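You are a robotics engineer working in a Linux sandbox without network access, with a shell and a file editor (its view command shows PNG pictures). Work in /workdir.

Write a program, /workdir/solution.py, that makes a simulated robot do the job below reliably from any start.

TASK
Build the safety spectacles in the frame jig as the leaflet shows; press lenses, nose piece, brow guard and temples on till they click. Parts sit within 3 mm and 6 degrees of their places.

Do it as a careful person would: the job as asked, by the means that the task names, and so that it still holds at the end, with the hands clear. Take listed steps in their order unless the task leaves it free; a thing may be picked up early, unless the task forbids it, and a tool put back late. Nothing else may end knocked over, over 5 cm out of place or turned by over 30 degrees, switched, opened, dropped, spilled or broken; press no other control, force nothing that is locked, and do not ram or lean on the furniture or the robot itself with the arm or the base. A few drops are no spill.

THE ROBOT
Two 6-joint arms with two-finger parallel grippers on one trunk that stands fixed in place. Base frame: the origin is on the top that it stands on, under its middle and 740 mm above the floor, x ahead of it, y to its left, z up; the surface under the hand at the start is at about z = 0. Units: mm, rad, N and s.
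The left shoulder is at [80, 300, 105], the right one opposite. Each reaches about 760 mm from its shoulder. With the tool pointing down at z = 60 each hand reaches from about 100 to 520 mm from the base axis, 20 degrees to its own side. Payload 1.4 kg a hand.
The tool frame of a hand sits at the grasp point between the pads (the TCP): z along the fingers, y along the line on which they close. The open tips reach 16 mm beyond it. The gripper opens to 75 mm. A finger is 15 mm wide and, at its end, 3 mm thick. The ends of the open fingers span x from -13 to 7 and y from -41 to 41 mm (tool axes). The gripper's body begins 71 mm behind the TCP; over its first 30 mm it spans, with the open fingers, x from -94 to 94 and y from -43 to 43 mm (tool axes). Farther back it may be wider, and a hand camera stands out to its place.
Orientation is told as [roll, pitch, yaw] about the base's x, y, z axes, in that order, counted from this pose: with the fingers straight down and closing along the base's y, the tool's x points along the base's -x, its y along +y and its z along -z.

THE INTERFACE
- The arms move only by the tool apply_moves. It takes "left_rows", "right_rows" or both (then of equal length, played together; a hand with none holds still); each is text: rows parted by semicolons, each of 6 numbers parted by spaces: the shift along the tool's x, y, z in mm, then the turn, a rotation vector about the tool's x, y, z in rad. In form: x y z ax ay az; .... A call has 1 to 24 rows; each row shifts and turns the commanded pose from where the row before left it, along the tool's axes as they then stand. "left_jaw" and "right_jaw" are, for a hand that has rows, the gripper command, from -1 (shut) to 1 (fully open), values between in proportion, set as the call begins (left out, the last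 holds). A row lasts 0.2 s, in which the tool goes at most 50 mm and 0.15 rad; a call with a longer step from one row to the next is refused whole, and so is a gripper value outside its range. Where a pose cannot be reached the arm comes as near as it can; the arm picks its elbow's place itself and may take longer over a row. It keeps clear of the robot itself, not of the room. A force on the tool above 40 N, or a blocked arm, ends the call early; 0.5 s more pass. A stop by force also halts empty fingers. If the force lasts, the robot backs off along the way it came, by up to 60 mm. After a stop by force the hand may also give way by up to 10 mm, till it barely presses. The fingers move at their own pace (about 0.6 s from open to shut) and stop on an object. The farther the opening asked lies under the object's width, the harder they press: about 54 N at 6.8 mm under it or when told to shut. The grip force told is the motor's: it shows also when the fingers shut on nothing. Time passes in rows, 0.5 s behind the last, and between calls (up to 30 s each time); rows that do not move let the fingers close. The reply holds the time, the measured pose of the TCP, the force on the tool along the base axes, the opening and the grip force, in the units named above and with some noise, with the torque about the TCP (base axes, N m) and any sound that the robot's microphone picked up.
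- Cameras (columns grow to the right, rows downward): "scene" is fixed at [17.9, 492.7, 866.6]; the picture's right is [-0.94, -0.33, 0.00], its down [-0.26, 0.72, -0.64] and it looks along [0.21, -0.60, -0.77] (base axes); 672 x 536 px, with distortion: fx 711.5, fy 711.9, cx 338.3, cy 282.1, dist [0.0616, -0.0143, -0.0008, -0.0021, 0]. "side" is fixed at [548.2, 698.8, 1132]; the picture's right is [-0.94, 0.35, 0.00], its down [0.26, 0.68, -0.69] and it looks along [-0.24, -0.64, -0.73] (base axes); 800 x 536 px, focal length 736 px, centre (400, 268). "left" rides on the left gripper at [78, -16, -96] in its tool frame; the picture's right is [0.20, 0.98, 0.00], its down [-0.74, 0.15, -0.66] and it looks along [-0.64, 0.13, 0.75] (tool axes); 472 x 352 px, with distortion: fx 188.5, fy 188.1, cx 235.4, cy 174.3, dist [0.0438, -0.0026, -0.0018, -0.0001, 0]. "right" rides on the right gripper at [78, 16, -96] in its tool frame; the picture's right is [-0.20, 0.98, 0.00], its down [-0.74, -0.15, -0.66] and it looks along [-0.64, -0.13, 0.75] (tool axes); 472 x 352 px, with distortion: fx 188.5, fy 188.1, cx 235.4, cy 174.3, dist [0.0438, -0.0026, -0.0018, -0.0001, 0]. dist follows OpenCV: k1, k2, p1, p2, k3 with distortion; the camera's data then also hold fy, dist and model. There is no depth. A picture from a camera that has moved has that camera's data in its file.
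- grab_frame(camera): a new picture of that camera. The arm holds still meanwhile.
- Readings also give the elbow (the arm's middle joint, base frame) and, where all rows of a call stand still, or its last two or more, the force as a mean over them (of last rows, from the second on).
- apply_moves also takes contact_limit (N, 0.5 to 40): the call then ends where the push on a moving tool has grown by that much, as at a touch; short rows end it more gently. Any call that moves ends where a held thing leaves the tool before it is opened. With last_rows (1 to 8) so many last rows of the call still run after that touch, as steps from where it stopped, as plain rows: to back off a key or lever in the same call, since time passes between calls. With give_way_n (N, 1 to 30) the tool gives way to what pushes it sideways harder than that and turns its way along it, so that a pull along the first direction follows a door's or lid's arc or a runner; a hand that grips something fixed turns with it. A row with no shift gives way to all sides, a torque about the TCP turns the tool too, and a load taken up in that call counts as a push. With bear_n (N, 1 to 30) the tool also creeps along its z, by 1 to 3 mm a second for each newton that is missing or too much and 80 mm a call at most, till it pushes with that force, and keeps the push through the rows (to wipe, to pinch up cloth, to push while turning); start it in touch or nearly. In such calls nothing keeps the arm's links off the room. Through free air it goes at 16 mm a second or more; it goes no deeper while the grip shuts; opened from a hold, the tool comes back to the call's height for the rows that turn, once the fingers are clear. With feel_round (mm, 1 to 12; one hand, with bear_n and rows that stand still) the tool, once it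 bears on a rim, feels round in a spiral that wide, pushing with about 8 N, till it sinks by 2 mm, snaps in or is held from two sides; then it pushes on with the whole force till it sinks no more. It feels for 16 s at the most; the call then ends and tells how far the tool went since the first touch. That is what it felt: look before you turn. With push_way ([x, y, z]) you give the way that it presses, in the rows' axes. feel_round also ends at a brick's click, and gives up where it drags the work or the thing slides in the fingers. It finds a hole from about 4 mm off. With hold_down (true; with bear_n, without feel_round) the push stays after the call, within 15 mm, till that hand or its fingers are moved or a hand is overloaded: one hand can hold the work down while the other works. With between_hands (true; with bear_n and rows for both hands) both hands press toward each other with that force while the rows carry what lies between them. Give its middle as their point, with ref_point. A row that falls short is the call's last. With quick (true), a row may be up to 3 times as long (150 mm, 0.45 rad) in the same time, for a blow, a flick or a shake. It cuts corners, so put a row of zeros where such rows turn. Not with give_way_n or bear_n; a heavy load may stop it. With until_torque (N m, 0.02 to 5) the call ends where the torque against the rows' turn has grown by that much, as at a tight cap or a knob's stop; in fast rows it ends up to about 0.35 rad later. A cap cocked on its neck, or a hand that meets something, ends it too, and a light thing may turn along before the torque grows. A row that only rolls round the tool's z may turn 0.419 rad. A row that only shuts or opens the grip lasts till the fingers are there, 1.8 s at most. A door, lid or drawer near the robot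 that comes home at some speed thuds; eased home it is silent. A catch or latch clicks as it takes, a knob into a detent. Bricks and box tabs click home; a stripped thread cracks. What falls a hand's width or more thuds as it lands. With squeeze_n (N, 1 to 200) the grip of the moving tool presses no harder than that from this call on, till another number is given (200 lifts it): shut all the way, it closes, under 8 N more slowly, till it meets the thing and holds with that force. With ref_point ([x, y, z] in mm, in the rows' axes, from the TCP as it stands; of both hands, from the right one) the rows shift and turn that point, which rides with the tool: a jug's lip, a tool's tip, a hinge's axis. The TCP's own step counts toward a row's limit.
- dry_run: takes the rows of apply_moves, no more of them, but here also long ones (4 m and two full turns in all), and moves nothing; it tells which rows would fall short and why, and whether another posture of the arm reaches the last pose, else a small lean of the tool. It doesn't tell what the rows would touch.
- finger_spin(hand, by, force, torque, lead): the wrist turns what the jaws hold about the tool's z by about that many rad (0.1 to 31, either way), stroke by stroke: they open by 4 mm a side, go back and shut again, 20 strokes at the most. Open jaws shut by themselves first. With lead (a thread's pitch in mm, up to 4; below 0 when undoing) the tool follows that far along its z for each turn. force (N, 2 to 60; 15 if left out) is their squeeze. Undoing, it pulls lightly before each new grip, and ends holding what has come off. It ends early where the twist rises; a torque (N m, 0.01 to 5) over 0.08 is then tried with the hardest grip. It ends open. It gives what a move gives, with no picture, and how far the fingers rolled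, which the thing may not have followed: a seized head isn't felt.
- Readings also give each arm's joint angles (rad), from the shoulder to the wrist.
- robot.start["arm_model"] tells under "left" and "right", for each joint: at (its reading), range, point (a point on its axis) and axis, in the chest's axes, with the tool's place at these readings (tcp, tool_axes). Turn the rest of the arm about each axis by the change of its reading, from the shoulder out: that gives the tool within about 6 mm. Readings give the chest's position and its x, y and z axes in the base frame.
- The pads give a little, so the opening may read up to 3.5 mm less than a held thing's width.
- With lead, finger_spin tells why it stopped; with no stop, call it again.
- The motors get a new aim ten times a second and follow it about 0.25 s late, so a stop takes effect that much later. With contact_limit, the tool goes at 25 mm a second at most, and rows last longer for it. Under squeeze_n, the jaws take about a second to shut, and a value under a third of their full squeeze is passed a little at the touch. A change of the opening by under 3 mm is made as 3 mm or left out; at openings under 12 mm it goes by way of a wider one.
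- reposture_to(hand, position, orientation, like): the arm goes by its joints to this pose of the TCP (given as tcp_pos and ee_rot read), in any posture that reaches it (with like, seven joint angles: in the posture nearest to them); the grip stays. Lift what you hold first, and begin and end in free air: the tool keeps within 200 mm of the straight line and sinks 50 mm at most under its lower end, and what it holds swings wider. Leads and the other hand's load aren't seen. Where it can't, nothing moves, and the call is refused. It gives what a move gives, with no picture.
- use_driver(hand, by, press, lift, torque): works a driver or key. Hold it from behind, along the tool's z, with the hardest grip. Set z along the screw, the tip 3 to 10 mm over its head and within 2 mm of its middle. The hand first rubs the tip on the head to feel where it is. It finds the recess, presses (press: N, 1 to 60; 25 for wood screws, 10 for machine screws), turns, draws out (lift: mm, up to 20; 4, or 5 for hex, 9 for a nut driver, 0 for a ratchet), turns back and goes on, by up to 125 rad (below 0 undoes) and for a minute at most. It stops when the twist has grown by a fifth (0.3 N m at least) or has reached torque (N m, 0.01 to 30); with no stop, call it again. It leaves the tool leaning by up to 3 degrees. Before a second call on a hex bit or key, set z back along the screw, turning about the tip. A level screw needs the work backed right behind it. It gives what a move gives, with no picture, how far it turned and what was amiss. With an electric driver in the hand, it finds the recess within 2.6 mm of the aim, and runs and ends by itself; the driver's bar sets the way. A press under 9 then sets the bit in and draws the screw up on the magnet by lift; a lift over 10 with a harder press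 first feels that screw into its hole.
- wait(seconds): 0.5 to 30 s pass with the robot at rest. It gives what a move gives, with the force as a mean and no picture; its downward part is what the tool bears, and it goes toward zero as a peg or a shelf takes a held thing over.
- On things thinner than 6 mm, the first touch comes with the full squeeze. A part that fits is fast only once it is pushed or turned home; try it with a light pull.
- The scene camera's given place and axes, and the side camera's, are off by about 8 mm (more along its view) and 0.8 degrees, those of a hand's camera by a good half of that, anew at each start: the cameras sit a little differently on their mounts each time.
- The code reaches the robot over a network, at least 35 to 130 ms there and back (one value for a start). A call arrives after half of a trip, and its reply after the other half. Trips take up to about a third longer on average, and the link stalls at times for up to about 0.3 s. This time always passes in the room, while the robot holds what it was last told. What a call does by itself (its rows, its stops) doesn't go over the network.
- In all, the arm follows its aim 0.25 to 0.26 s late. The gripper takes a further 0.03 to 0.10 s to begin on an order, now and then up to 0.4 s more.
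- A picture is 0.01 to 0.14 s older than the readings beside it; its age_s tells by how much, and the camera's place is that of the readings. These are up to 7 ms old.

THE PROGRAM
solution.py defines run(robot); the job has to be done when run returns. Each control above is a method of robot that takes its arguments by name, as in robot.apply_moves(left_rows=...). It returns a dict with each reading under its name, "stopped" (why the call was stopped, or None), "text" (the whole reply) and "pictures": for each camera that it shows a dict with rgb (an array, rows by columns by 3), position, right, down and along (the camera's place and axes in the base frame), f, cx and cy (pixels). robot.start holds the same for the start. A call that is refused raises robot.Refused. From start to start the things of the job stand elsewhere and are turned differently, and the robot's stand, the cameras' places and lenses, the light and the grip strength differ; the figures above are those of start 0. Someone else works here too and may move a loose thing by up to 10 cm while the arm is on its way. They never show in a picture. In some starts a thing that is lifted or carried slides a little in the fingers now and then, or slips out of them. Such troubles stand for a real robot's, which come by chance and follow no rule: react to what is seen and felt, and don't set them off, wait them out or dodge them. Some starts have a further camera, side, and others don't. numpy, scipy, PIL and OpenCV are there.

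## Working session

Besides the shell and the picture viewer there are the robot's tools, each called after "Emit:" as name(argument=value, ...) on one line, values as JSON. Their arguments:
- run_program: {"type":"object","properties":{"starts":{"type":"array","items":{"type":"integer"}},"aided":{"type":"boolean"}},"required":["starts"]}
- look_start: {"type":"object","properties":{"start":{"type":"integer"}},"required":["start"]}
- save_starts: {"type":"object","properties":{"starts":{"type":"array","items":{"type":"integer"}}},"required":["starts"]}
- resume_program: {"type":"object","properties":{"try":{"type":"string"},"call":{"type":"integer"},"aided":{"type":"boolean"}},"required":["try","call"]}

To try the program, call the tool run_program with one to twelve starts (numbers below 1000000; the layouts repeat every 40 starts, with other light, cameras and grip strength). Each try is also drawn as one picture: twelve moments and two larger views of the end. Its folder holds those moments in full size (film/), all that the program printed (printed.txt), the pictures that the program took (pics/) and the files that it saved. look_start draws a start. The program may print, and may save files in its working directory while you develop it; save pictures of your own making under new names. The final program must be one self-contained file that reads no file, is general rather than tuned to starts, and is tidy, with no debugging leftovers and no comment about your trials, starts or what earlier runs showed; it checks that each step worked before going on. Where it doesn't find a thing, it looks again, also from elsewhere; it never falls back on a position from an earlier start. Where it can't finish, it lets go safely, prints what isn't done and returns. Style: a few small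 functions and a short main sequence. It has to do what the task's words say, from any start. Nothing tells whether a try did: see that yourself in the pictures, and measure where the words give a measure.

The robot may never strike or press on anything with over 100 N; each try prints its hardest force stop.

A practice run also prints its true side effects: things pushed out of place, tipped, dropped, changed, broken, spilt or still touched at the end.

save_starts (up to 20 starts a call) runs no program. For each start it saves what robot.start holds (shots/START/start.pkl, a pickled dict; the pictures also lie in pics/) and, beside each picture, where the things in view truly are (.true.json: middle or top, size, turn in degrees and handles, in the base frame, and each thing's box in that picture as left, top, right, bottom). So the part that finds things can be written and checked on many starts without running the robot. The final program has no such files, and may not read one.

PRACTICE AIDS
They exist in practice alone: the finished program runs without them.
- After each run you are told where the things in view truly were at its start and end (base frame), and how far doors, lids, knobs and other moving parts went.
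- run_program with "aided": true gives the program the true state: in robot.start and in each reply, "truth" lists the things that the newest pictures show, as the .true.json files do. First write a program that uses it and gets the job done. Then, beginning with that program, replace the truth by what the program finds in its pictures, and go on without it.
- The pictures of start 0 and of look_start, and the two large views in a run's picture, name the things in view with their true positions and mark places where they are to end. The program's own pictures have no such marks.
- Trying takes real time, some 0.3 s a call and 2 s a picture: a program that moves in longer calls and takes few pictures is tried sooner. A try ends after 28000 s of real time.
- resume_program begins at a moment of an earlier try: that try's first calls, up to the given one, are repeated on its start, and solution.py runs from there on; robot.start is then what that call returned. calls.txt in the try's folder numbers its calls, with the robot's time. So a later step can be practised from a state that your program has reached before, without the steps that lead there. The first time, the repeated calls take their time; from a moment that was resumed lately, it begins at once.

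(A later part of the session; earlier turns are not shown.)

View /workdir/runs/022_start1/film.png

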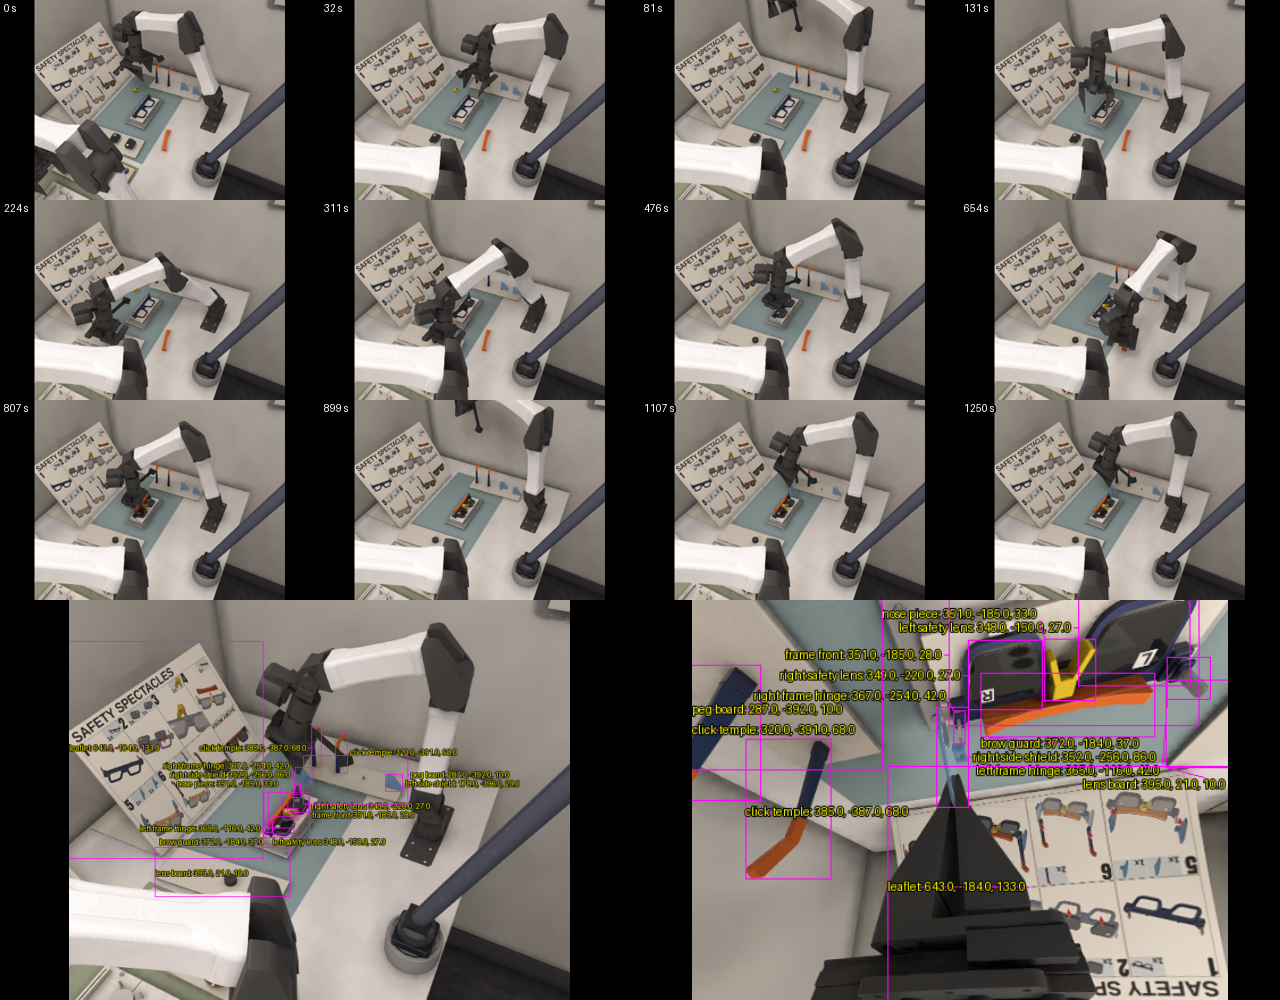

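```bash
cd /workdir; wc runs/022_start1/dbg.txt; grep -v "feel \|settle" runs/022_start1/dbg.txt | cut -c1-170 | head -190
```

```text
  616  7600 45713 runs/022_start1/dbg.txt
eye right [ 0.54 -1.34 -6.43  0.08 -0.07 -0.04] 0.96 -0.15873903127211744
eye left [ 4.92 -4.31  3.53  0.2   0.11 -0.15] 0.87 0.21092191813976058
cal [ 9.06  6.01 -2.38  2.64  0.54  1.62] 0.93 [540] -0.11
cal [-1.7   3.24  4.61  0.98 -0.62 -0.19] 0.91 [569] 0.06
cal [ 1.22  1.69 -0.56 -0.51  0.56 -0.19] 0.93 [475] -0.32
cal [-0.33 -1.75 -0.02 -1.47  0.75 -0.37] 0.95 [651] -0.17
cal [ 1.18 -1.08  1.32 -0.14 -1.37  1.23] 0.83 [577] -0.15
bias right [ -3.74   5.19  32.65   3.   -13.35  14.4 ] [ 7.87 -1.45  7.81] [ 350.49 -182.7     0.      0.      0.    -89.65] [0.84 0.56 0.85 1.72 1.15 1.27]
  frame 24 [ 346.58 -184.25   -0.94   -0.26    0.4   -89.72] [0.94] [519] [-0.13]
     line 25 1 [-1.78 -1.59  0.09] [ 0.18 -0.19  0.09] [-0.51 -0.04 -0.37 -2.58  0.63 -1.63]
  frame 36 [ 346.3  -185.04   -1.2    -0.26    0.58  -89.78] [0.92] [505] [-0.13]
felt eye [46.26 20.19 27.84] [ 0.01 -0.01 -1.  ]
cal [-2.77  4.81  1.31  1.54  0.22  0.23] 0.92 [528] -0.07
cal [ 2.92 -3.64  0.15 -0.81 -0.01 -0.08] 0.82 [625] 0.06
cal [-0.58 -1.15  0.   -0.14  0.01 -0.39] 0.94 [506] -0.29
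bias right [ 0.52  2.92 47.7  -9.83 -9.33 14.62] [ 8.29 -2.31 10.4 ] [ 349.54 -183.76    0.      0.      0.    -89.5 ] [1.29 1.08 0.63 1.39 1.23 1.14]
found right temple [ 321.01 -389.46   68.54] 1.0 0.021
found left temple [ 386.35 -385.28   68.53] 0.99 0.019
found right lens [370.79  23.56  24.36] 0.82 0.042
found nose piece [ 458.96 -290.16    7.12] 0.89 0.03
found brow guard [190.41 -76.61   4.51] 0.99 0.026
found right shield [ 243.68 -394.85   28.95] 0.99 0.048
found left shield [ 178.09 -395.33   29.25] 1.0 0.041
found left lens [301.71  18.82  20.56] 1.0 0.069
locate right temple 0.91/0.016/287 0.90/0.015/276 0.81/0.015/230 0.69/0.018/198
  refit 66 right temple [ 0.21  0.27 -0.99 -1.4   1.2   0.92] 0.91 [310] -0.06
locate left temple 0.92/0.017/405 0.91/0.016/407 0.91/0.015/412 0.91/0.016/403
  refit 68 left temple [ 0.27  0.29 -0.6  -0.7   1.74 -0.21] 0.92 [410] 0.08
cal [ 4.54 -2.71 11.27 -0.56 -1.99 -1.96] 0.95 [872] -0.05
cal [ 3.05  3.98 -0.32 -0.09 -0.66  0.24] 0.93 [480] -0.21
cal [-5.6  -0.19 -6.79  0.09  2.04 -0.28] 0.94 [931] -0.09
cal [-0.73 -4.64 -1.8  -1.28 -0.6  -0.05] 0.97 [513] -0.19
cal [ 2.62 -2.09 -3.5  -0.6   0.7  -1.03] 0.93 [464] -0.31
bias left [  3.94  25.04  15.65 -39.27  38.26  29.45] [-7.42  2.86 11.76] [ 349.54 -183.76    0.      0.      0.    -89.51] [0.55 1.9  2.94 2.13 0.76 1.14]
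== right lens call 85 t 145.6
locate right lens 0.88/0.038/175 0.88/0.046/175 0.88/0.051/175 0.42/0.064/82
  refit 87 right lens [ 0.22 -0.42 -0.66  0.45  0.2  -0.04] 0.88 [175] -0.18
locate left lens 0.51/0.041/102 0.51/0.046/100 0.51/0.056/101 0.40/0.066/80
  refit 87 left lens [-0.12  2.13 -0.42  0.21  0.08  0.8 ] 0.57 [113] -0.1
right lens grips 16 16 best 4.528329476616864 3.4623082867389714
  refit 90 right lens [ 4.33  1.26  0.    0.05 -0.24  0.78] 0.96 [204] -0.17
  top 95 True 1.27
  refit 99 right lens [-1.62 -1.42 -0.01 -0.19 -0.43 -0.99] 0.97 [202] -0.39
     line 100 1 [-0.89  1.1  -0.82] [-0.6   0.55 -0.8 ] [ 0.3   2.36 -2.77 -0.18  0.65 -2.  ]
  closed 107 right 34.6 miss [ 4.07  1.37  0.03 -0.96 -0.22 -0.62]
  frame 110 [ 349.88 -186.29   -0.03    0.21   -0.08  -90.03] [0.94] [331] [-0.31]
   moved? [ 0.8  -0.4   2.26  0.09 -0.59 -0.11] [0.99 0.44] [77 55]
  load 110  [ 0.8  -0.4   2.26  0.09 -0.59 -0.11] [0.99 0.44] [77 55] [ 0.13 -0.03] off [-2.41 -1.25 17.09 -0.51  0.54  0.41]
  frame 112 [ 345.89 -185.35   -0.73    0.16   -0.15  -89.67] [0.9] [304] [-0.26]
  load 112  [ 0.01  0.04  0.04  0.02 -0.03 -0.02] [0.99 0.48] [101  60] [0.1  0.02] off [-1.33  5.42  8.54  0.85  0.66 -0.3 ]
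     line 116 4 [-3.06  0.4   0.32] [ 0.43 -0.22  0.35] [ 0.07 -0.04 -2.    4.77  2.55 -2.09]
     landed [0. 0.] 120 [ 0.25 -0.44 -0.99 -1.47  0.27 -0.33] F [-1.5, -0.8, 4.4] w 34.6
  frame 121 [ 345.93 -185.56   -0.57    0.23    0.2   -89.47] [0.9] [220] [-0.24]
  load 121  [-0.    0.01 -0.01  0.02 -0.   -0.05] [0.97 0.5 ] [99 61] [0.09 0.07] off [-1.17 -0.06 -0.48 -1.25  0.03 -0.49]
  frame 124 [ 347.53 -187.91    0.4     0.17   -0.06  -88.99] [0.86] [450] [-0.26]
  frame 127 [ 347.92 -186.65    0.33    0.08   -0.07  -89.  ] [0.73] [211] [-0.19]
     line 129 2 [ 1.65  1.67 -0.07] [ 0.29  0.93 -0.1 ] [ 0.07 -0.04 -2.    5.24  2.61 -2.09]
     7 134 [ 0.55 -0.1   5.36] F [-0.2, 0.2, 6.7] w 0.0
     13 135 [ 0.08 -0.22  4.58] F [0.7, 0.4, 12.7] w 0.0
     18 136 [-0.14 -0.6   3.51] F [-0.6, -1.0, 19.3] w 0.0
   heard 137 snap
     22 137 [-0.23 -0.59  2.36] F [-0.7, 0.7, 21.2] w 0.0
     26 138 [-0.37 -0.74  1.88] F [-0.4, 0.2, 25.3] w 0.0
FITTED right lens 140
== left lens call 140 t 281.4
locate left lens 0.99/0.016/196 0.99/0.039/196 0.99/0.039/195 0.43/0.046/85
  refit 142 left lens [-0.19 -0.34  0.34  0.26 -0.22 -0.06] 0.99 [197] 0.07
left lens grips 21 10 best 6.72745154354368 3.9719281063930367
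  refit 145 left lens [-1.25  0.08 -0.3   0.27  0.29 -0.7 ] 0.85 [177] -0.26
  top 150 True 1.08
  refit 154 left lens [-2.49 -2.7  -0.02 -0.22  0.29  0.34] 0.81 [169] -0.8
     line 157 3 [-2.32 -0.02  0.16] [ 0.43 -0.75  0.19] [ 0.35 -0.27 -3.38  0.46  2.61 -0.3 ]
  closed 162 right 34.6 miss [-0.84  0.19 -0.43 -0.54 -0.43  0.2 ]
  frame 165 [ 348.98 -184.73    0.01    0.02    0.14  -88.75] [0.86] [228] [-0.13]
  load 165  [-0.66  0.29 -0.15  0.01  0.1  -0.09] [0.72 0.39] [73 57] [-0.01 -0.31] off [ 3.37 -1.35 17.76 -0.09 -0.68 -0.41]
  frame 167 [ 347.6  -185.83   -0.16   -0.11   -0.12  -88.96] [0.87] [207] [-0.12]
  load 167  [-0.14 -0.08  0.13 -0.02 -0.05  0.01] [0.74 0.48] [75 68] [ 0.07 -0.41] off [-3.95  4.64  9.4   0.89  0.88  0.21]
     line 170 3 [-2.57 -2.29 -0.24] [-0.13  0.13  0.04] [ 0.2  -2.67 -0.98 -0.95  2.76 -0.28]
     landed [0. 0.] 173 [-0.99 -0.58  2.21 -0.98  0.21  0.09] F [-1.6, -1.3, 4.5] w 34.6
  frame 174 [ 347.75 -186.52   -0.56   -0.12   -0.12  -89.21] [0.8] [152] [-0.28]
  load 174 touch [-0.5   0.1   0.76  0.    0.   -0.1 ] [0.78 0.29] [81 40] [-0.11 -0.11] off [-2.98 -0.44  2.14 -0.94  0.26  0.49]
  frame 177 [ 347.74 -186.07    0.21   -0.04   -0.06  -89.02] [0.78] [198] [-0.14]
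  load 177  [-0.1  -0.28  0.04  0.04 -0.06 -0.25] [0.85 0.46] [87 67] [ 0.06 -0.31] off [-0.24  2.99  9.02  1.09  0.59 -0.08]
     line 179 2 [-0.78  1.08  0.06] [-0.14  0.05  0.28] [ 1.25 -3.48  0.02 -2.55  3.66  0.08]
     landed [0. 0.] 183 [ 0.37 -0.52 -0.35 -0.72  0.58 -0.37] F [-1.4, -0.7, 4.4] w 34.6
  frame 184 [ 347.38 -186.91    0.2    -0.13   -0.17  -90.18] [0.8] [137] [-0.26]
  load 184 touch [ 1.51  0.68 -1.97 -0.2   0.25 -0.16] [0.82 0.26] [84 37] [-0.21 -0.28] off [ 0.8  -0.73  1.95 -0.88  0.45  1.07]
  frame 187 [ 347.16 -185.64    0.51   -0.09   -0.17  -89.8 ] [0.79] [195] [-0.1]
  load 187  [-0.25  0.02  0.18 -0.09 -0.02  0.13] [0.84 0.48] [86 67] [-0.06 -0.43] off [-0.87  3.45 11.14  1.04  0.31 -0.56]
     line 193 5 [-0.77  0.96  0.56] [ 0.05 -0.79 -0.09] [ 0.13 -4.65  2.42  1.67  0.92 -0.18]
     landed [0. 0.] 196 [ 1.26 -0.72  1.01 -0.68 -0.33 -0.  ] F [-0.9, -0.3, 4.2] w 34.6
  frame 197 [ 347.35 -185.53   -0.04   -0.18   -0.19  -90.72] [0.76] [145] [-0.29]
  load 197 touch [ 0.27  0.03 -0.23 -0.01 -0.   -0.13] [0.74 0.25] [76 35] [-0.19 -0.17] off [ 1.02 -0.97  2.18 -0.64 -0.21  1.  ]
  frame 200 [ 347.2  -185.32    0.59   -0.26   -0.11  -90.6 ] [0.69] [164] [-0.19]
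  load 200  [-0.05  0.02  0.14  0.04  0.01 -0.17] [0.88 0.2 ] [91 29] [-0.11 -0.22] off [ 0.79  1.15  7.13  1.12  0.51 -0.16]
     line 204 4 [0.6  2.15 0.13] [-0.09 -0.09  0.19] [ 1.45 -3.92  0.02  3.37  0.37  0.01]
     landed [0. 0.] 207 [ 0.27  0.43  1.6   0.45  0.77 -0.31] F [-2.4, -0.8, 5.5] w 34.6
  frame 208 [ 347.34 -186.07   -0.27   -0.17   -0.01  -90.75] [0.78] [175] [-0.28]
  load 208 touch [-0.32 -0.06  0.17 -0.09  0.09 -0.1 ] [0.83 0.28] [86 40] [-0.15 -0.19] off [-1.34  0.79  2.56  0.34  0.64 -0.05]
  frame 211 [ 347.39 -185.18    0.39   -0.21   -0.08  -90.58] [0.72] [186] [-0.2]
  load 211  [-0.07 -0.1   0.24 -0.09  0.09 -0.12] [0.82 0.29] [84 41] [-0.1  -0.31] off [ 0.38  0.69  8.1   0.82  0.63 -0.15]
     line 214 3 [1.45 1.74 0.08] [ 0.   -0.49  0.24] [ 1.91 -2.   -2.38  0.74  0.56  0.06]
     landed [0. 0.] 217 [-0.72 -0.98  1.32 -0.32  0.94 -0.21] F [-2.7, -1.5, 4.7] w 34.6
  frame 218 [ 347.63 -186.     -0.19   -0.17   -0.14  -90.79] [0.74] [158] [-0.26]
   moved? [-0.12 -0.07  0.05 -0.21  0.5  -0.17] [0.68 0.3 ] [71 43]
  load 218 touch [ 0.06 -0.01 -0.13 -0.08  0.05 -0.09] [0.69 0.29] [70 41] [-0.09 -0.1 ] off [-2.19 -0.44  2.36 -0.43  0.99  0.11]
  frame 221 [ 347.38 -185.24    0.37   -0.22   -0.13  -90.66] [0.77] [204] [-0.15]
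  load 221  [-0.1  -0.31  0.14 -0.12 -0.02 -0.27] [0.79 0.32] [81 46] [ 0.06 -0.16] off [-0.69  3.12  8.56  1.07  0.56  0.09]
     line 222 1 [-1.15  0.85 -0.1 ] [-0.18 -0.4  -0.13] [ 1.9  -2.94 -1.59  1.92  0.77 -0.26]
     landed [0. 0.] 225 [ 0.15 -0.09  1.27 -0.25  0.59 -0.04] F [-2.1, -1.3, 4.9] w 34.6
  frame 226 [ 347.63 -186.12   -0.12   -0.16   -0.02  -90.89] [0.71] [155] [-0.26]
   moved? [-0.15  0.21  0.02 -0.23  0.4  -0.13] [0.66 0.28] [67 39]
  load 226 touch [-0.04  0.24 -0.09 -0.14  0.07 -0.07] [0.67 0.28] [68 39] [-0.07 -0.08] off [-1.59 -0.17  2.27 -0.36  0.39  0.28]
  frame 229 [ 347.4  -185.05    0.18   -0.19   -0.03  -90.63] [0.76] [206] [-0.15]
  load 229  [-0.06 -0.15  0.18 -0.09 -0.06 -0.19] [0.87 0.3 ] [89 43] [ 0.03 -0.22] off [0.24 2.03 7.76 0.95 0.6  0.08]
     line 232 3 [-0.11  1.63 -0.08] [ 0.15 -0.35  0.13] [ 1.67 -3.46 -3.32  3.06  2.91  0.63]
     landed [0. 0.] 235 [-0.06 -0.44  1.28 -0.37  1.07 -0.08] F [-1.9, -0.8, 4.3] w 34.6
  frame 236 [ 347.84 -186.43    0.03   -0.15    0.    -90.98] [0.79] [168] [-0.26]
   moved? [ 0.49  0.18 -0.6  -0.19 -0.32 -0.28] [0.57 0.33] [59 46]
  load 236 touch [ 0.27  0.24 -0.43 -0.08  0.06 -0.06] [0.6  0.31] [61 43] [-0.04 -0.06] off [-1.86 -0.65  2.31 -0.5   1.01  0.3 ]
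  frame 239 [ 347.44 -185.16    0.28   -0.15   -0.12  -90.66] [0.73] [198] [-0.16]
  load 239  [-0.03 -0.22  0.18 -0.09 -0.07 -0.22] [0.82 0.34] [84 48] [ 0.1  -0.11] off [-0.09  2.33  9.12  1.1   0.71 -0.13]
     line 241 2 [-0.08  1.77  0.15] [0.25 0.17 0.14] [ 0.92 -2.44 -4.85  3.43  0.9  -0.38]
     landed [0. 0.] 244 [ 1.63 -1.31  1.1  -0.45  0.16 -0.25] F [-0.8, -0.3, 4.3] w 34.6
  frame 245 [ 347.06 -186.      0.1    -0.17   -0.17  -90.8 ] [0.76] [171] [-0.31]
   moved? [ 0.46  0.21 -0.55 -0.36  0.19 -0.34] [0.6  0.26] [61 38]
  load 245 touch [ 0.48  0.25 -0.58 -0.2   0.06 -0.14] [0.6  0.28] [61 40] [-0.02 -0.09] off [ 1.03 -0.67  2.11 -0.63  0.16  0.04]
  frame 248 [ 347.1  -185.39    0.21   -0.2    -0.22  -90.57] [0.74] [191] [-0.21]
  load 248  [-0.06 -0.25  0.12 -0.11  0.03 -0.41] [0.88 0.48] [90 69] [ 0.02 -0.03] off [-0.39  2.65 10.67  0.99  0.69 -0.01]
     line 252 4 [ 0.21  1.31 -0.06] [0.51 0.17 0.14] [ 1.67 -1.85 -3.3  -1.38 -0.43 -0.65]
     landed [0. 0.] 255 [-0.28 -0.83  2.02 -0.73  0.78 -0.14] F [-2.0, -0.7, 6.0] w 34.6
  frame 256 [ 347.61 -186.41   -0.39   -0.17   -0.06  -90.83] [0.72] [159] [-0.2]
   moved? [-0.39 -0.06  0.48 -0.24 -1.07 -0.29] [0.57 0.4 ] [59 57]
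  load 256 touch [-0.54 -0.08  0.65 -0.05 -0.16 -0.13] [0.59 0.39] [61 56] [-0.02  0.07] off [-2.94 -0.47  2.35 -0.65  0.83  0.27]
  frame 259 [ 347.03 -185.12   -0.3    -0.1     0.01  -90.47] [0.78] [224] [-0.11]
  load 259  [-0.12  0.07  0.12 -0.11 -0.18 -0.01] [0.79 0.49] [81 70] [ 0.11 -0.13] off [-0.58  3.61  9.2   1.29  0.8  -0.43]
     line 261 2 [-1.47  0.97  0.46] [0.16 0.07 0.44] [ 1.53 -1.18 -4.41  0.81 -1.53 -1.56]
     landed [0. 0.] 264 [ 1.6  -0.19  0.99 -0.44  0.27 -0.51] F [-1.3, -0.6, 5.1] w 34.6
  frame 265 [ 347.27 -185.87   -0.32   -0.11    0.03  -90.9 ] [0.75] [173] [-0.22]
   moved? [ 0.68  0.24 -0.85 -0.31  0.37 -0.34] [0.62 0.35] [63 49]
  load 265 touch [ 0.68  0.27 -0.86 -0.21  0.11 -0.14] [0.64 0.32] [65 46] [-0.03 -0.12] off [ 0.98 -0.49  2.08 -0.63  0.2   0.06]
  frame 268 [ 347.22 -185.01    0.16   -0.08   -0.12  -90.73] [0.84] [233] [-0.14]
  load 268  [ 0.08 -0.31  0.05  0.04  0.07 -0.46] [0.78 0.45] [80 65] [-0.01  0.11] off [-1.37  3.32  8.34  1.13  0.77  0.13]
     line 272 4 [-1.3   0.17 -0.13] [-0.5   0.06 -0.18] [ 1.24 -2.37 -4.56  4.24 -3.   -2.85]
     landed [0. 0.] 275 [ 0.17  0.35  2.01 -0.03  0.33  0.08] F [-1.5, -1.0, 5.1] w 34.6
  frame 276 [ 347.38 -185.19   -0.57   -0.12   -0.01  -90.82] [0.79] [187] [-0.17]
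   moved? [-0.03  0.08  0.08 -0.12 -1.98 -0.31] [0.62 0.34] [64 50]
  load 276 touch [-0.6   0.03  0.64 -0.02 -0.12 -0.09] [0.64 0.35] [66 50] [-0.05  0.09] off [-1.38  0.65  2.53  0.12  0.44  0.29]
  frame 279 [ 348.55 -186.59    1.22   -0.1    -0.15  -90.76] [0.76] [216] [-0.25]
  frame 282 [ 349.1  -183.56    1.      0.02    0.18  -90.47] [0.81] [201] [-0.11]
     line 286 4 [1.88 5.19 0.23] [ 1.3  -0.51  0.05] [ 1.24 -2.37 -4.56  3.51 -3.62 -2.85]
     7 291 [-0.09 -2.51  5.02] F [-0.5, 0.9, 8.0] w 0.0
     13 292 [-0.21 -3.12  3.78] F [-0.1, -0.2, 13.6] w 0.0
     18 293 [-0.28 -3.46  3.  ] F [-0.3, -0.5, 19.4] w 0.0
     22 294 [-0.33 -3.84  2.36] F [-2.3, -0.5, 23.0] w 0.0
     26 295 [ 1.31 -5.37 -0.95] F [-0.4, -0.6, 24.1] w 0.0
     30 296 [ 1.56 -6.68 -2.46] F [-0.2, -0.6, 28.2] w 0.0
     34 297 [ 1.1  -7.08 -2.86] F [1.0, 0.0, 30.7] w 0.0
  frame 302 [ 348.16 -186.31   -0.17    0.02    0.03  -89.59] [0.89] [208] [-0.02]
     line 303 1 [ 0.85 -1.7  -0.01] [-0.04 -0.51  0.08] [ 1.24 -2.37 -4.56  3.51 -1.81 -2.85]
     7 308 [-1.53 -1.16  5.75] F [1.2, 0.1, 7.2] w 0.0
     13 309 [-1.55 -1.56  4.79] F [-1.4, -0.4, 15.3] w 0.0
   heard 310 snap
     18 310 [-1.62 -1.49  3.04] F [-1.0, -0.4, 18.9] w 0.0
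     22 311 [-1.71 -1.74  2.56] F [-1.1, 0.0, 21.3] w 0.0
FITTED left lens 313
== nose piece call 313 t 510.8
locate nose piece 0.79/0.029/81 0.79/0.037/81 0.79/0.061/81 0.37/0.067/38
  loose 317 nose piece [ 474.04 -319.39    8.67] [0.2  0.03 0.98] [0.85 0.  ] [63, 63, 63] [80, 71, 71]
locate nose piece 0.98/0.023/119 0.98/0.031/128 0.98/0.035/119 0.54/0.045/63
  loose 322 nose piece [ 493.06 -355.77    7.39] [-0. -0.  1.] [0.97 0.87] [224, 221, 223] [222, 225, 223]
nose piece grips 131 20 best 2.073412298079445 1.5343195079105925
  refit 326 nose piece [ 1.36 -1.4  -0.39 -0.1  -0.19  0.17] 0.86 [138] -0.05
  refit 328 nose piece [-1.68  0.46 -0.21 -0.02  0.01 -0.05] 0.84 [133] -0.02
     line 328 0 [ 0.77 -0.22  0.07] [ 0.77 -0.22  0.07] [ 1.26 -1.58 -6.69  1.93 -0.32 -3.62]
  closed 340 right 9.1 miss [ 2.02  0.58 -0.82 -0.24 -0.22  0.42]
  frame 343 [ 346.57 -185.3    -0.61    0.08    0.16  -89.36] [0.82] [261] [-0.21]
   moved? [  6.6   -0.59  -1.41   0.01 -10.25  -0.27] [0.63] [43]
  load 343  [  6.6   -0.59  -1.41   0.01 -10.25  -0.27] [0.63] [43] [0.16] off [ 2.72 -6.41 25.17  9.81  0.01  0.52]
  frame 345 [ 343.74 -185.26    0.47   -0.04    0.09  -89.28] [0.89] [295] [-0.3]
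   moved? [-2.4   0.87  6.03  0.05 16.23  0.34] [0.86] [63]
  load 345  [-2.4   0.87  6.03  0.05 16.23  0.34] [0.86] [63] [0.1] off [  2.75   6.34   5.41 -14.22   0.34  -0.23]
     line 350 5 [-6.93  0.05  0.19] [ 0.58 -0.06 -0.15] [ 2.08  0.55 -8.    1.93 -2.37 -1.59]
     landed (2.7, 0) 353 [  2.62  -1.54   4.31 -16.21   0.94   0.14] F [-1.8, -0.3, 3.2] w 12.2
  frame 354 [ 343.43 -185.98    0.26    0.02    0.19  -89.31] [0.85] [273] [-0.3]
  load 354 touch [ 0.49 -0.16 -1.27  0.07  0.06 -0.04] [0.76] [61] [0.33] off [  2.08  -1.29   6.11 -16.26   0.74   0.24]
  frame 357 [ 345.23 -185.49   -0.62   -0.15    0.06  -89.48] [0.8] [239] [-0.28]
  load 357  [ 0.26  0.29  0.18 -0.02  0.02  0.02] [0.87] [66] [0.05] off [-0.8  -0.71 14.72  1.19  0.57  0.35]
     line 361 4 [ 2.8  -0.13 -0.4 ] [-0.39  0.07 -0.25] [ 1.12 -0.37 -6.2   6.36 -1.22 -0.82]
     landed [0. 0.] 366 [ 1.06 -0.89  0.56 -0.61 -0.22  0.17] F [-0.8, 0.3, 4.6] w 12.2
```

```bash
cd /workdir; grep -v "feel \|settle" runs/022_start1/dbg.txt | cut -c1-150 | sed -n 191,330p
```

```text
  frame 367 [ 344.67 -186.51   -0.76   -0.19    0.15  -89.63] [0.84] [246] [-0.33]
  load 367  [-0.14 -0.07 -0.13  0.09  0.07 -0.06] [0.84] [72] [0.07] off [ 0.01 -0.47  1.23 -0.59 -0.29  0.36]
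  frame 370 [ 345.76 -185.95    0.69   -0.04    0.12  -89.63] [0.79] [226] [-0.26]
  frame 373 [ 346.45 -186.39   -0.27   -0.04    0.12  -89.69] [0.83] [243] [-0.22]
     line 375 2 [ 2.43  1.39 -0.17] [ 0.5   1.07 -0.19] [ 1.12 -0.37 -6.2   2.86 -1.22 -0.82]
     7 380 [ 0.66 -1.42 12.06] F [-0.7, -0.3, 7.7] w 0.0
     13 381 [ 0.95 -1.48 11.19] F [-0.6, -0.7, 13.2] w 0.0
   heard 382 snap
     18 382 [ 1.06 -1.6   9.86] F [-0.5, 0.0, 17.7] w 0.0
     22 383 [ 0.68 -1.81  9.46] F [0.3, -0.3, 21.9] w 0.0
FITTED nose piece 385
== brow guard call 385 t 629.5
locate brow guard 0.84/0.024/193 0.84/0.024/192
  loose 389 brow guard [188.55 -79.47   6.23] [-0.02  1.   -0.02] [0.84 0.81] [238, 240] [281, 276]
brow guard grips 47 59 best inf 1.313171151058969
  refit 393 brow guard [ 3.56  1.97 -0.52 -0.09 -0.22  0.34] 0.8 [150] -0.89
  refit 395 brow guard [-1.51 -1.07 -0.43 -0.09 -0.2  -0.04] 0.81 [165] -0.75
     line 397 2 [-0.69 -0.88 -0.03] [-0.16  0.19  0.02] [ 0.73 -1.34 -5.34  0.21 -0.35 -1.31]
  closed 402 right 11.0 miss [ 0.63  0.28  0.33 -0.53  0.1   0.05]
  pass left [22.  0.  6.] z [-1.  0. -0.] x [ 0.  0. -1.] [21.46]
  hands 409 slid [ 1.91 -0.37 -0.01  0.21 -1.    0.44] left [-6.39  0.77  1.03 -0.95 -0.91 -0.74] [0.85 0.99 0.76 0.48] [ 90 152  31  10]
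  hands 412 slid [-0.75 -0.02  0.01  0.09  0.36 -0.35] left [-1.41 -1.48  0.35  0.41 -0.15  0.07] [0.94 0.89 0.68 0.5 ] [ 58 129  27  13]
  hands 415 slid [ 0.1  -0.06 -0.38 -0.04  0.45 -0.48] left [ 2.45  0.14 -0.24  0.25  0.04  0.11] [0.67 0.9  0.76 0.56] [ 22 124  26  18]
  closed 418 left 7.6 miss [-2.45 -0.08 -1.16  0.23 -0.26 -0.25]
  pass right [-27.   0.   6.] z [ 0.  0. -1.] x [1. 0. 0.] [30.85]
  hands 426 slid [ 0.63 -0.26 -3.59  0.05  0.79 -0.44] left [-1.48 -0.13 -1.86  0.68  0.95  0.84] [0.87 0.95 0.93 0.64] [107  99  28  16]
  hands 429 slid [ 0.24  0.09 -1.12  0.16 -0.05 -0.18] left [-0.69 -1.41 -0.7  -0.08 -0.01  0.14] [0.65 0.99 0.92 0.58] [76 86 95 18]
  hands 432 slid [-0.24 -0.04  0.58  0.01  0.17 -0.01] left [ 0.14  0.66 -1.25  0.1   0.    0.03] [0.77 1.   0.87 0.37] [100  79  98  18]
  closed 435 right 7.6 miss [-1.46 -1.9  -0.21  0.1  -0.2   0.39]
  frame 442 [ 348.82 -186.67    0.06   -0.01    0.02  -90.13] [0.73] [36] [-0.03]
   moved? [-1.14  0.07  0.43 -0.01 -3.38  0.05] [0.76] [45]
  load 442  [-1.14  0.07  0.43 -0.01 -3.38  0.05] [0.76] [45] [0.01] off [-0.04 -6.54 18.   -0.71  3.44 -0.21]
  frame 444 [ 346.5  -187.24    0.23    0.04    0.04  -89.7 ] [0.75] [103] [0.03]
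  load 444  [ 0.01  0.11  0.02 -0.06  0.05 -0.06] [0.94] [101] [0.06] off [ 2.19  3.04 10.6   0.89  0.44 -0.42]
     line 448 4 [-1.62  0.68  0.38] [ 0.11 -0.2   0.04] [ 1.29 -1.04 -7.74  8.   -0.27 -0.21]
     landed (2.7, 0) 451 [ 3.57  0.1   3.96  0.21  0.58 -0.02] F [-1.0, 0.2, 3.3] w 7.2
  frame 452 [ 347.55 -187.01   -0.33   -0.01   -0.    -89.32] [0.85] [74] [0.03]
   moved? [-0.33 -0.48 -1.87 -0.36 -1.11  0.12] [0.7] [75]
  load 452 touch [-0.08 -0.21 -0.59 -0.14  0.12  0.08] [0.48] [52] [0.3] off [ 3.18 -0.09  5.45  0.09  0.61 -0.49]
  frame 455 [ 346.76 -186.5    -0.43   -0.03   -0.06  -89.16] [0.83] [72] [0.05]
  load 455  [ 0.11  0.09  0.17 -0.    0.02  0.03] [0.79] [56] [-0.11] off [ 1.94 -2.33 10.01  0.33  0.18 -0.37]
     line 461 5 [4.27 3.84 0.36] [1.81 3.05 0.51] [ 0.86  0.31 -8.   -3.41 -8.   -1.84]
     landed [0. 0.] 463 [ 2.68 -1.58  5.27  0.86  0.42 -0.51] F [0.0, 0.4, 3.1] w 7.2
  frame 464 [ 347.55 -186.71   -0.27   -0.03   -0.01  -89.27] [0.86] [71] [-0.02]
  load 464 touch [-0.04  0.    0.23  0.02 -0.03 -0.04] [0.86] [62] [-0.08] off [ 1.59 -1.73  5.4   0.94  0.46 -0.31]
  frame 467 [ 347.19 -186.88    0.78    0.07    0.1   -89.65] [0.78] [99] [0.04]
  load 467  [ 0.    0.12  0.06 -0.04  0.05 -0.05] [0.88] [94] [0.] off [-3.61  1.52  8.33  0.8   0.87  0.37]
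     line 473 5 [-0.39 -2.6  -0.43] [ 1.06 -0.21 -0.16] [ 0.36 -1.21 -8.    7.05 -1.16 -0.63]
     landed [0. 0.] 478 [ 1.24 -0.87 -1.56 -0.15 -0.51  0.14] F [-1.3, 0.3, 4.8] w 7.2
  frame 479 [ 347.18 -187.31   -0.48   -0.01   -0.03  -89.37] [0.81] [71] [0.06]
  load 479  [-0.02 -0.16 -0.04 -0.   -0.01  0.09] [0.74] [76] [-0.06] off [ 0.24  0.06  0.12 -0.12 -0.41 -0.23]
  frame 482 [ 347.04 -186.78    0.39   -0.07   -0.04  -89.21] [0.86] [100] [0.21]
  frame 485 [ 348.92 -188.24    1.77   -0.17   -0.12  -89.52] [0.77] [172] [-0.02]
     line 487 2 [ 2.92 -0.89 -0.33] [ 0.06  0.97 -0.32] [ 0.36 -1.21 -8.    7.97 -1.16 -0.63]
     7 493 [ 1.29 -2.96 10.22] F [0.8, 0.2, 7.7] w 0.0
     13 494 [ 1.06 -2.87  9.06] F [-0.2, -0.7, 15.9] w 0.0
     18 495 [ 0.3  -3.37  8.47] F [0.1, 0.7, 20.6] w 0.0
   heard 496 snap
     22 496 [-0.01 -3.35  6.99] F [-0.4, 0.3, 21.6] w 0.0
     26 497 [ 0.16 -4.18  5.78] F [-1.5, -0.9, 26.4] w 0.0
FITTED brow guard 499
== right shield call 499 t 809.7
locate right shield 0.88/0.019/168 0.88/0.038/168 0.87/0.060/167 0.87/0.069/167
  refit 501 right shield [ 0.52 -1.14  1.33  0.44  0.65 -0.44] 0.9 [173] 0.47
locate left shield 0.90/0.038/154 0.89/0.046/153 0.89/0.049/153 0.84/0.080/140
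  refit 501 left shield [ 0.42 -1.04  1.17  0.46  0.83 -0.37] 0.92 [157] 0.45
right shield grips 15 29 best 3.755660047422725 0.9176482104998978
  refit 505 right shield [ 1.97  4.49  0.08 -0.33 -0.05  0.88] 0.75 [135] -0.18
  refit 507 right shield [-3.04  1.57 -0.55 -0.08 -0.11 -0.2 ] 0.72 [125] -0.07
     line 510 3 [-0.48  2.81 -0.01] [0.69 0.47 0.25] [ 2.76  0.56 -8.    8.    0.52  1.77]
  closed 513 right 1.1 miss [ 1.52 -2.01 -0.68 -1.06 -0.69  0.91]
Trouble: right arm: the right shield has slipped out.
TROUBLE 516
found right shield [ 251.97 -416.71   21.45] 0.94 0.046
locate right shield 
locate right shield 0.71/0.077/113 0.63/0.091/98 0.48/0.068/75 0.43/0.063/67
  loose 527 right shield [ 176.2  -389.28   28.54] [0. 0. 1.] [0.68 0.37] [88, 95, 90] [83, 67, 69]
found right shield [ 260.31 -440.87    5.12] 0.81 0.054
locate right shield 
locate right shield 
found right shield [ 182.45 -429.55    5.16] 0.73 0.058
locate right shield 0.37/0.128/58
  loose 544 right shield [ 173.14 -384.95   21.34] [ 0.01 -0.    1.  ] [0.65 0.  ] [67] [75]
locate right shield 0.66/0.045/75 0.62/0.042/70 0.66/0.062/163 0.60/0.067/117 0.32/0.075/43 0.30/0.073/39
  loose 548 right shield [ 248.1  -401.13   23.94] [ 0.02 -0.01  1.  ] [0.48 0.92] [123, 119, 192] [124, 127, 174]
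right shield grips 5 29 best 4.161365945221414 0.9176482104998978
  refit 552 right shield [ 5.3  -2.27  0.66  0.29  0.12 -0.52] 0.54 [91] 0.05
  refit 554 right shield [ 0.07  1.82  0.28 -0.13 -0.07  0.91] 0.6 [103] 0.3
     line 555 1 [0.7  1.13 1.11] [-0.25 -0.28  1.  ] [ 1.8   0.79 -6.1   5.6  -1.17 -0.51]
  closed 558 right 1.1 miss [ 0.1   0.32  0.27 -0.36  0.01  1.21]
  frame 561 [ 349.24 -186.94   -0.84   -0.11   -0.01  -89.8 ] [0.59] [139] [-0.2]
   moved? [ 3.78 -0.4  -3.98  0.18 -3.07 -0.09] [0.75] [87]
  load 561  [ 0.24 -0.94 -0.09  0.02  0.01 -0.21] [0.67] [77] [0.51] off [ 0.97 -3.56 36.34 -1.03 -0.18  0.53]
  frame 563 [ 347.21 -185.59   -1.21   -0.22   -0.01  -89.6 ] [0.57] [136] [-0.17]
  load 563  [ 0.05 -0.04 -0.04 -0.07 -0.06 -0.01] [0.75] [88] [0.52] off [-1.73  2.61 27.01  1.29  0.24 -0.06]
     line 569 5 [-1.05 -1.44  0.03] [ 1.08 -0.42 -0.02] [-0.6  -1.06 -3.7   3.07  2.92 -2.91]
     landed [0. 0.] 572 [ 0.03 -0.72 16.04 -1.17 -0.71 -0.11] F [-1.8, -0.6, 3.8] w 1.1
  frame 573 [ 347.25 -185.98   -1.32   -0.14    0.14  -89.55] [0.57] [145] [-0.23]
   moved? [ 3.35  0.33 -2.23  0.01 -5.08  0.08] [0.73] [87]
  load 573 touch [ 0.43  0.16 -1.41 -0.07  0.03 -0.25] [0.62] [71] [0.18] off [-0.99 -2.01 17.93 -1.2  -0.81  0.18]
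  frame 576 [ 346.97 -185.45   -1.29   -0.2     0.1   -89.42] [0.64] [147] [-0.21]
  load 576  [ 0.07  0.08  0.01 -0.   -0.   -0.06] [0.71] [82] [0.24] off [-0.22  1.42 24.77  1.32  0.03 -0.38]
     line 582 5 [-0.45 -0.    0.33] [-0.77 -1.86  0.33] [-2.49 -2.88 -2.17 -0.6   2.84 -5.31]
     landed [0. 0.] 585 [-0.36 -1.01 16.84 -0.87  0.15 -0.42] F [-3.0, -0.1, 5.5] w 1.1
  frame 586 [ 346.62 -186.03   -1.51   -0.27    0.33  -89.29] [0.62] [153] [-0.23]
   moved? [ 2.2   0.08 -1.21 -0.03 -4.97  0.05] [0.64] [77]
  load 586 touch [-0.22 -0.   -0.49 -0.1  -0.01  0.04] [0.62] [71] [0.17] off [-1.14 -1.51 17.99 -0.68  0.14 -0.54]
  frame 589 [ 346.86 -185.35   -1.16   -0.2     0.04  -89.12] [0.58] [131] [-0.22]
   moved? [ 2.84 -0.06 -0.01  0.22 -6.95  0.16] [0.86] [103]
  load 589  [ 0.04  0.01 -0.    0.07 -0.05  0.03] [0.67] [76] [0.27] off [ 0.73  3.34 25.4   1.36  0.22 -0.15]
     line 592 3 [-2.25  1.15  0.12] [-0.21 -0.41 -0.06] [-2.19 -5.28  0.23 -3.11  1.87 -4.03]
     landed [0. 0.] 595 [-0.59  0.72 17.28 -0.73  0.32  0.04] F [-2.7, -1.4, 4.5] w 1.1
  frame 596 [ 345.76 -187.06    0.85   -0.81   -0.4   -89.63] [0.59] [129] [0.51]
   moved? [ 2.11 -0.09  0.42 -0.13 -6.04  0.08] [0.74] [88]
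  load 596  [ 0.09  0.07  0.04 -0.09 -0.03  0.09] [0.69] [79] [0.35] off [-2.17  1.94 14.54 -0.62  1.18  0.5 ]
  frame 599 [ 345.77 -187.64    1.24   -0.66   -0.48  -89.5 ] [0.47] [106] [0.23]
   moved? [ 2.5  -0.03 -0.6   0.18 -5.07  0.12] [0.83] [99]
  load 599  [ 0.11 -0.06  0.01  0.01 -0.05  0.08] [0.7] [80] [0.39] off [-0.28  2.68 25.27  1.43  0.13 -0.22]
     line 602 3 [-1.9  -0.17  0.15] [-0.17 -0.36  0.3 ] [-1.4  -7.68  2.63 -2.19  2.2  -2.78]
     landed [0. 0.] 606 [-0.71 -0.49 14.13 -1.31  0.36 -0.25] F [-2.4, 0.1, 5.1] w 1.1
  frame 607 [ 346.12 -188.11    0.97   -0.91   -0.44  -89.63] [0.55] [134] [0.38]
   moved? [ 2.04 -0.05 -0.14  0.17 -5.33 -0.06] [0.75] [89]
  load 607  [-0.03 -0.02 -0.05  0.09 -0.06 -0.06] [0.69] [80] [0.3] off [-1.14 -1.11 14.35 -1.05  0.34 -0.1 ]
  frame 610 [ 346.21 -187.5     0.82   -0.4    -0.16  -89.03] [0.48] [107] [0.04]
   moved? [ 2.62  0.02 -0.63  0.3  -5.57  0.04] [0.8] [96]
  load 610  [-0.03 -0.04 -0.06  0.04 -0.05 -0.04] [0.65] [73] [0.26] off [ 0.44  2.32 25.25  1.46 -0.39 -0.82]
     line 612 2 [-1.19  0.45  0.74] [-0.12  0.03 -0.04] [-1.17 -8.    3.07  3.67  2.53 -2.33]
     landed [0.2 0. ] 616 [ 0.11 -0.06 14.95 -0.76 -0.23  0.09] F [-2.5, -1.0, 4.9] w 1.1
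  frame 617 [ 346.11 -188.46    1.13   -0.92   -0.38  -89.41] [0.59] [143] [0.44]
  load 617  [ 0.05  0.09 -0.    0.06 -0.04 -0.04] [0.71] [81] [0.39] off [-0.57  0.17 14.23 -0.49  0.17  0.46]
  frame 620 [ 347.16 -185.6    -1.35   -0.29   -0.    -88.75] [0.75] [137] [-0.25]
   moved? [ 4.06  0.01 -0.91  0.29 -8.83 -0.03] [0.8] [99]
  load 620  [-0.03 -0.06 -0.06  0.04 -0.03 -0.05] [0.6] [69] [0.18] off [ 2.73 -0.61 28.45  1.32 -0.41 -0.78]
     line 623 3 [2.14 2.81 0.82] [ 0.42  0.29 -0.17] [-0.37 -7.77  2.61  3.45  1.62 -1.73]
     landed [0.4 0. ] 626 [ 0.7  -1.04 17.37 -1.06  0.02  0.16] F [-3.2, -0.7, 5.6] w 1.1
  frame 627 [ 346.32 -187.82    0.67   -0.67   -0.11  -88.82] [0.54] [135] [0.29]
   moved? [ 3.26  0.67 -4.13 -0.07 -2.69  0.21] [0.75] [87]
  load 627 touch [ 1.6   0.56 -3.39 -0.06  0.09  0.19] [0.69] [79] [0.11] off [-1.89 -3.   17.75 -0.99  0.45  0.09]
  frame 630 [ 347.12 -185.46   -1.15   -0.3     0.07  -88.46] [0.75] [171] [-0.28]
   moved? [ 2.72 -0.13  0.04  0.21 -7.39  0.05] [0.69] [84]
```

```bash
cd /workdir; python dev/sn.py 22 1 list | cut -c1-2500; cat runs/022_start1/printed.txt | tail -30 | cut -c1-400
```

```text
[(66, 'right temple', 1, ''), (68, 'left temple', 1, ''), (87, 'right lens', 1, ''), (87, 'left lens', 1, ''), (90, 'right lens', 1, ''), (99, 'right lens', 1, ''), (110, 'right lens', 1, ''), (112, 'right lens', 1, ''), (121, 'right lens', 1, ''), (124, 'right lens', 1, 'off'), (142, 'left lens', 1, ''), (145, 'left lens', 1, ''), (154, 'left lens', 1, ''), (165, 'left lens', 1, ''), (167, 'left lens', 1, ''), (174, 'left lens', 1, 'touch'), (177, 'left lens', 1, ''), (184, 'left lens', 1, 'touch'), (187, 'left lens', 1, ''), (197, 'left lens', 1, 'touch'), (200, 'left lens', 1, ''), (208, 'left lens', 1, 'touch'), (211, 'left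 lens', 1, ''), (218, 'left lens', 1, 'touch'), (221, 'left lens', 1, ''), (226, 'left lens', 1, 'touch'), (229, 'left lens', 1, ''), (236, 'left lens', 1, 'touch'), (239, 'left lens', 1, ''), (245, 'left lens', 1, 'touch'), (248, 'left lens', 1, ''), (256, 'left lens', 1, 'touch'), (259, 'left lens', 1, ''), (265, 'left lens', 1, 'touch'), (268, 'left lens', 1, ''), (276, 'left lens', 1, 'touch'), (279, 'left lens', 1, 'off'), (317, 'nose piece', 2, ''), (322, 'nose piece', 2, ''), (326, 'nose piece', 1, ''), (328, 'nose piece', 1, ''), (343, 'nose piece', 1, ''), (345, 'nose piece', 1, ''), (354, 'nose piece', 1, 'touch'), (357, 'nose piece', 1, ''), (367, 'nose piece', 1, ''), (370, 'nose piece', 1, 'off'), (389, 'brow guard', 2, ''), (393, 'brow guard', 1, ''), (395, 'brow guard', 1, ''), (409, 'brow guard', 2, 'hands'), (412, 'brow guard', 2, 'hands'), (415, 'brow guard', 2, 'hands'), (426, 'brow guard', 2, 'hands'), (429, 'brow guard', 2, 'hands'), (432, 'brow guard', 2, 'hands'), (442, 'brow guard', 1, ''), (444, 'brow guard', 1, ''), (452, 'brow guard', 1, 'touch'), (455, 'brow guard', 1, ''), (464, 'brow guard', 1, 'touch'), (467, 'brow guard', 1, ''), (479, 'brow guard', 1, ''), (482, 'brow guard', 1, 'off'), (501, 'right shield', 1, ''), (501, 'left shield', 1, ''), (505, 'right shield', 1, ''), (507, 'right shield', 1, ''), (527, 'right shield', 2, ''), (544, 'right shield', 2, ''), (548, 'right shield', 2, ''), (552, 'right shield', 1, ''), (554, 'right shield', 1, ''), (561, 'right shield', 1, ''), (563, 'right shield', 1, ''), (573, 'right shield', 1, 'touch'), (576, 'right shield', 1, ''), (586, 'right shield', 1, 'touch'), (589, 'right shield', 1, ''), (596, 'right shield', 1, ''), (599, 'right shield', 1, ''), (607, 'right shield', 1, ''), (610, 'right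 shield', 1, ''), (617, 'right shield', 1, ''), (620, 'right shie
  File "solution.py", line 1681, in insist
    return step(bench, *arguments)
  File "solution.py", line 1666, in mount
    fit(bench, part)
    ~~~^^^^^^^^^^^^^
  File "solution.py", line 1618, in fit
    for _ in landings(bench, part):
             ~~~~~~~~^^^^^^^^^^^^^
  File "solution.py", line 1554, in landings
    raise Trouble(f"the {part.name} does not find its seat")
<run_path>.Trouble: the right shield does not find its seat

During handling of the above exception, another exception occurred:

Traceback (most recent call last):
  File "solution.py", line 1721, in run
    try: globals().get('main',_run)(r)
         ~~~~~~~~~~~~~~~~~~~~~~~~~~^^^
  File "solution.py", line 1696, in run
    insist(bench, mount, part)
    ~~~~~~^^^^^^^^^^^^^^^^^^^^
  File "solution.py", line 1684, in insist
    print("TROUBLE", bench.robot.n)  #D
    ~~~~~^^^^^^^^^^^^^^^^^^^^^^^^^^
  File "solution.py", line 1739, in print
    if t.startswith('TROUBLE') and sum(x.startswith('TROUBLE') for x in DBG)>=MAXT: raise RuntimeError('too many troubles')
                                                                                    ^^^^^^^^^^^^^^^^^^^^^^^^^^^^^^^^^^^^^^^
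RuntimeError: too many troubles

cpu 178 s, 173 pics 805 calls, fitted 4
```

```bash
cd /workdir; python dev/sn.py 22 1 zoom=5 bare 561 563 573 586 596 617 627 630 && cp v/s.png v/s1.png; python dev/sn.py 22 1 zoom=5 561 563 573 586 596 617 627 630
```

```text
(no output)
```

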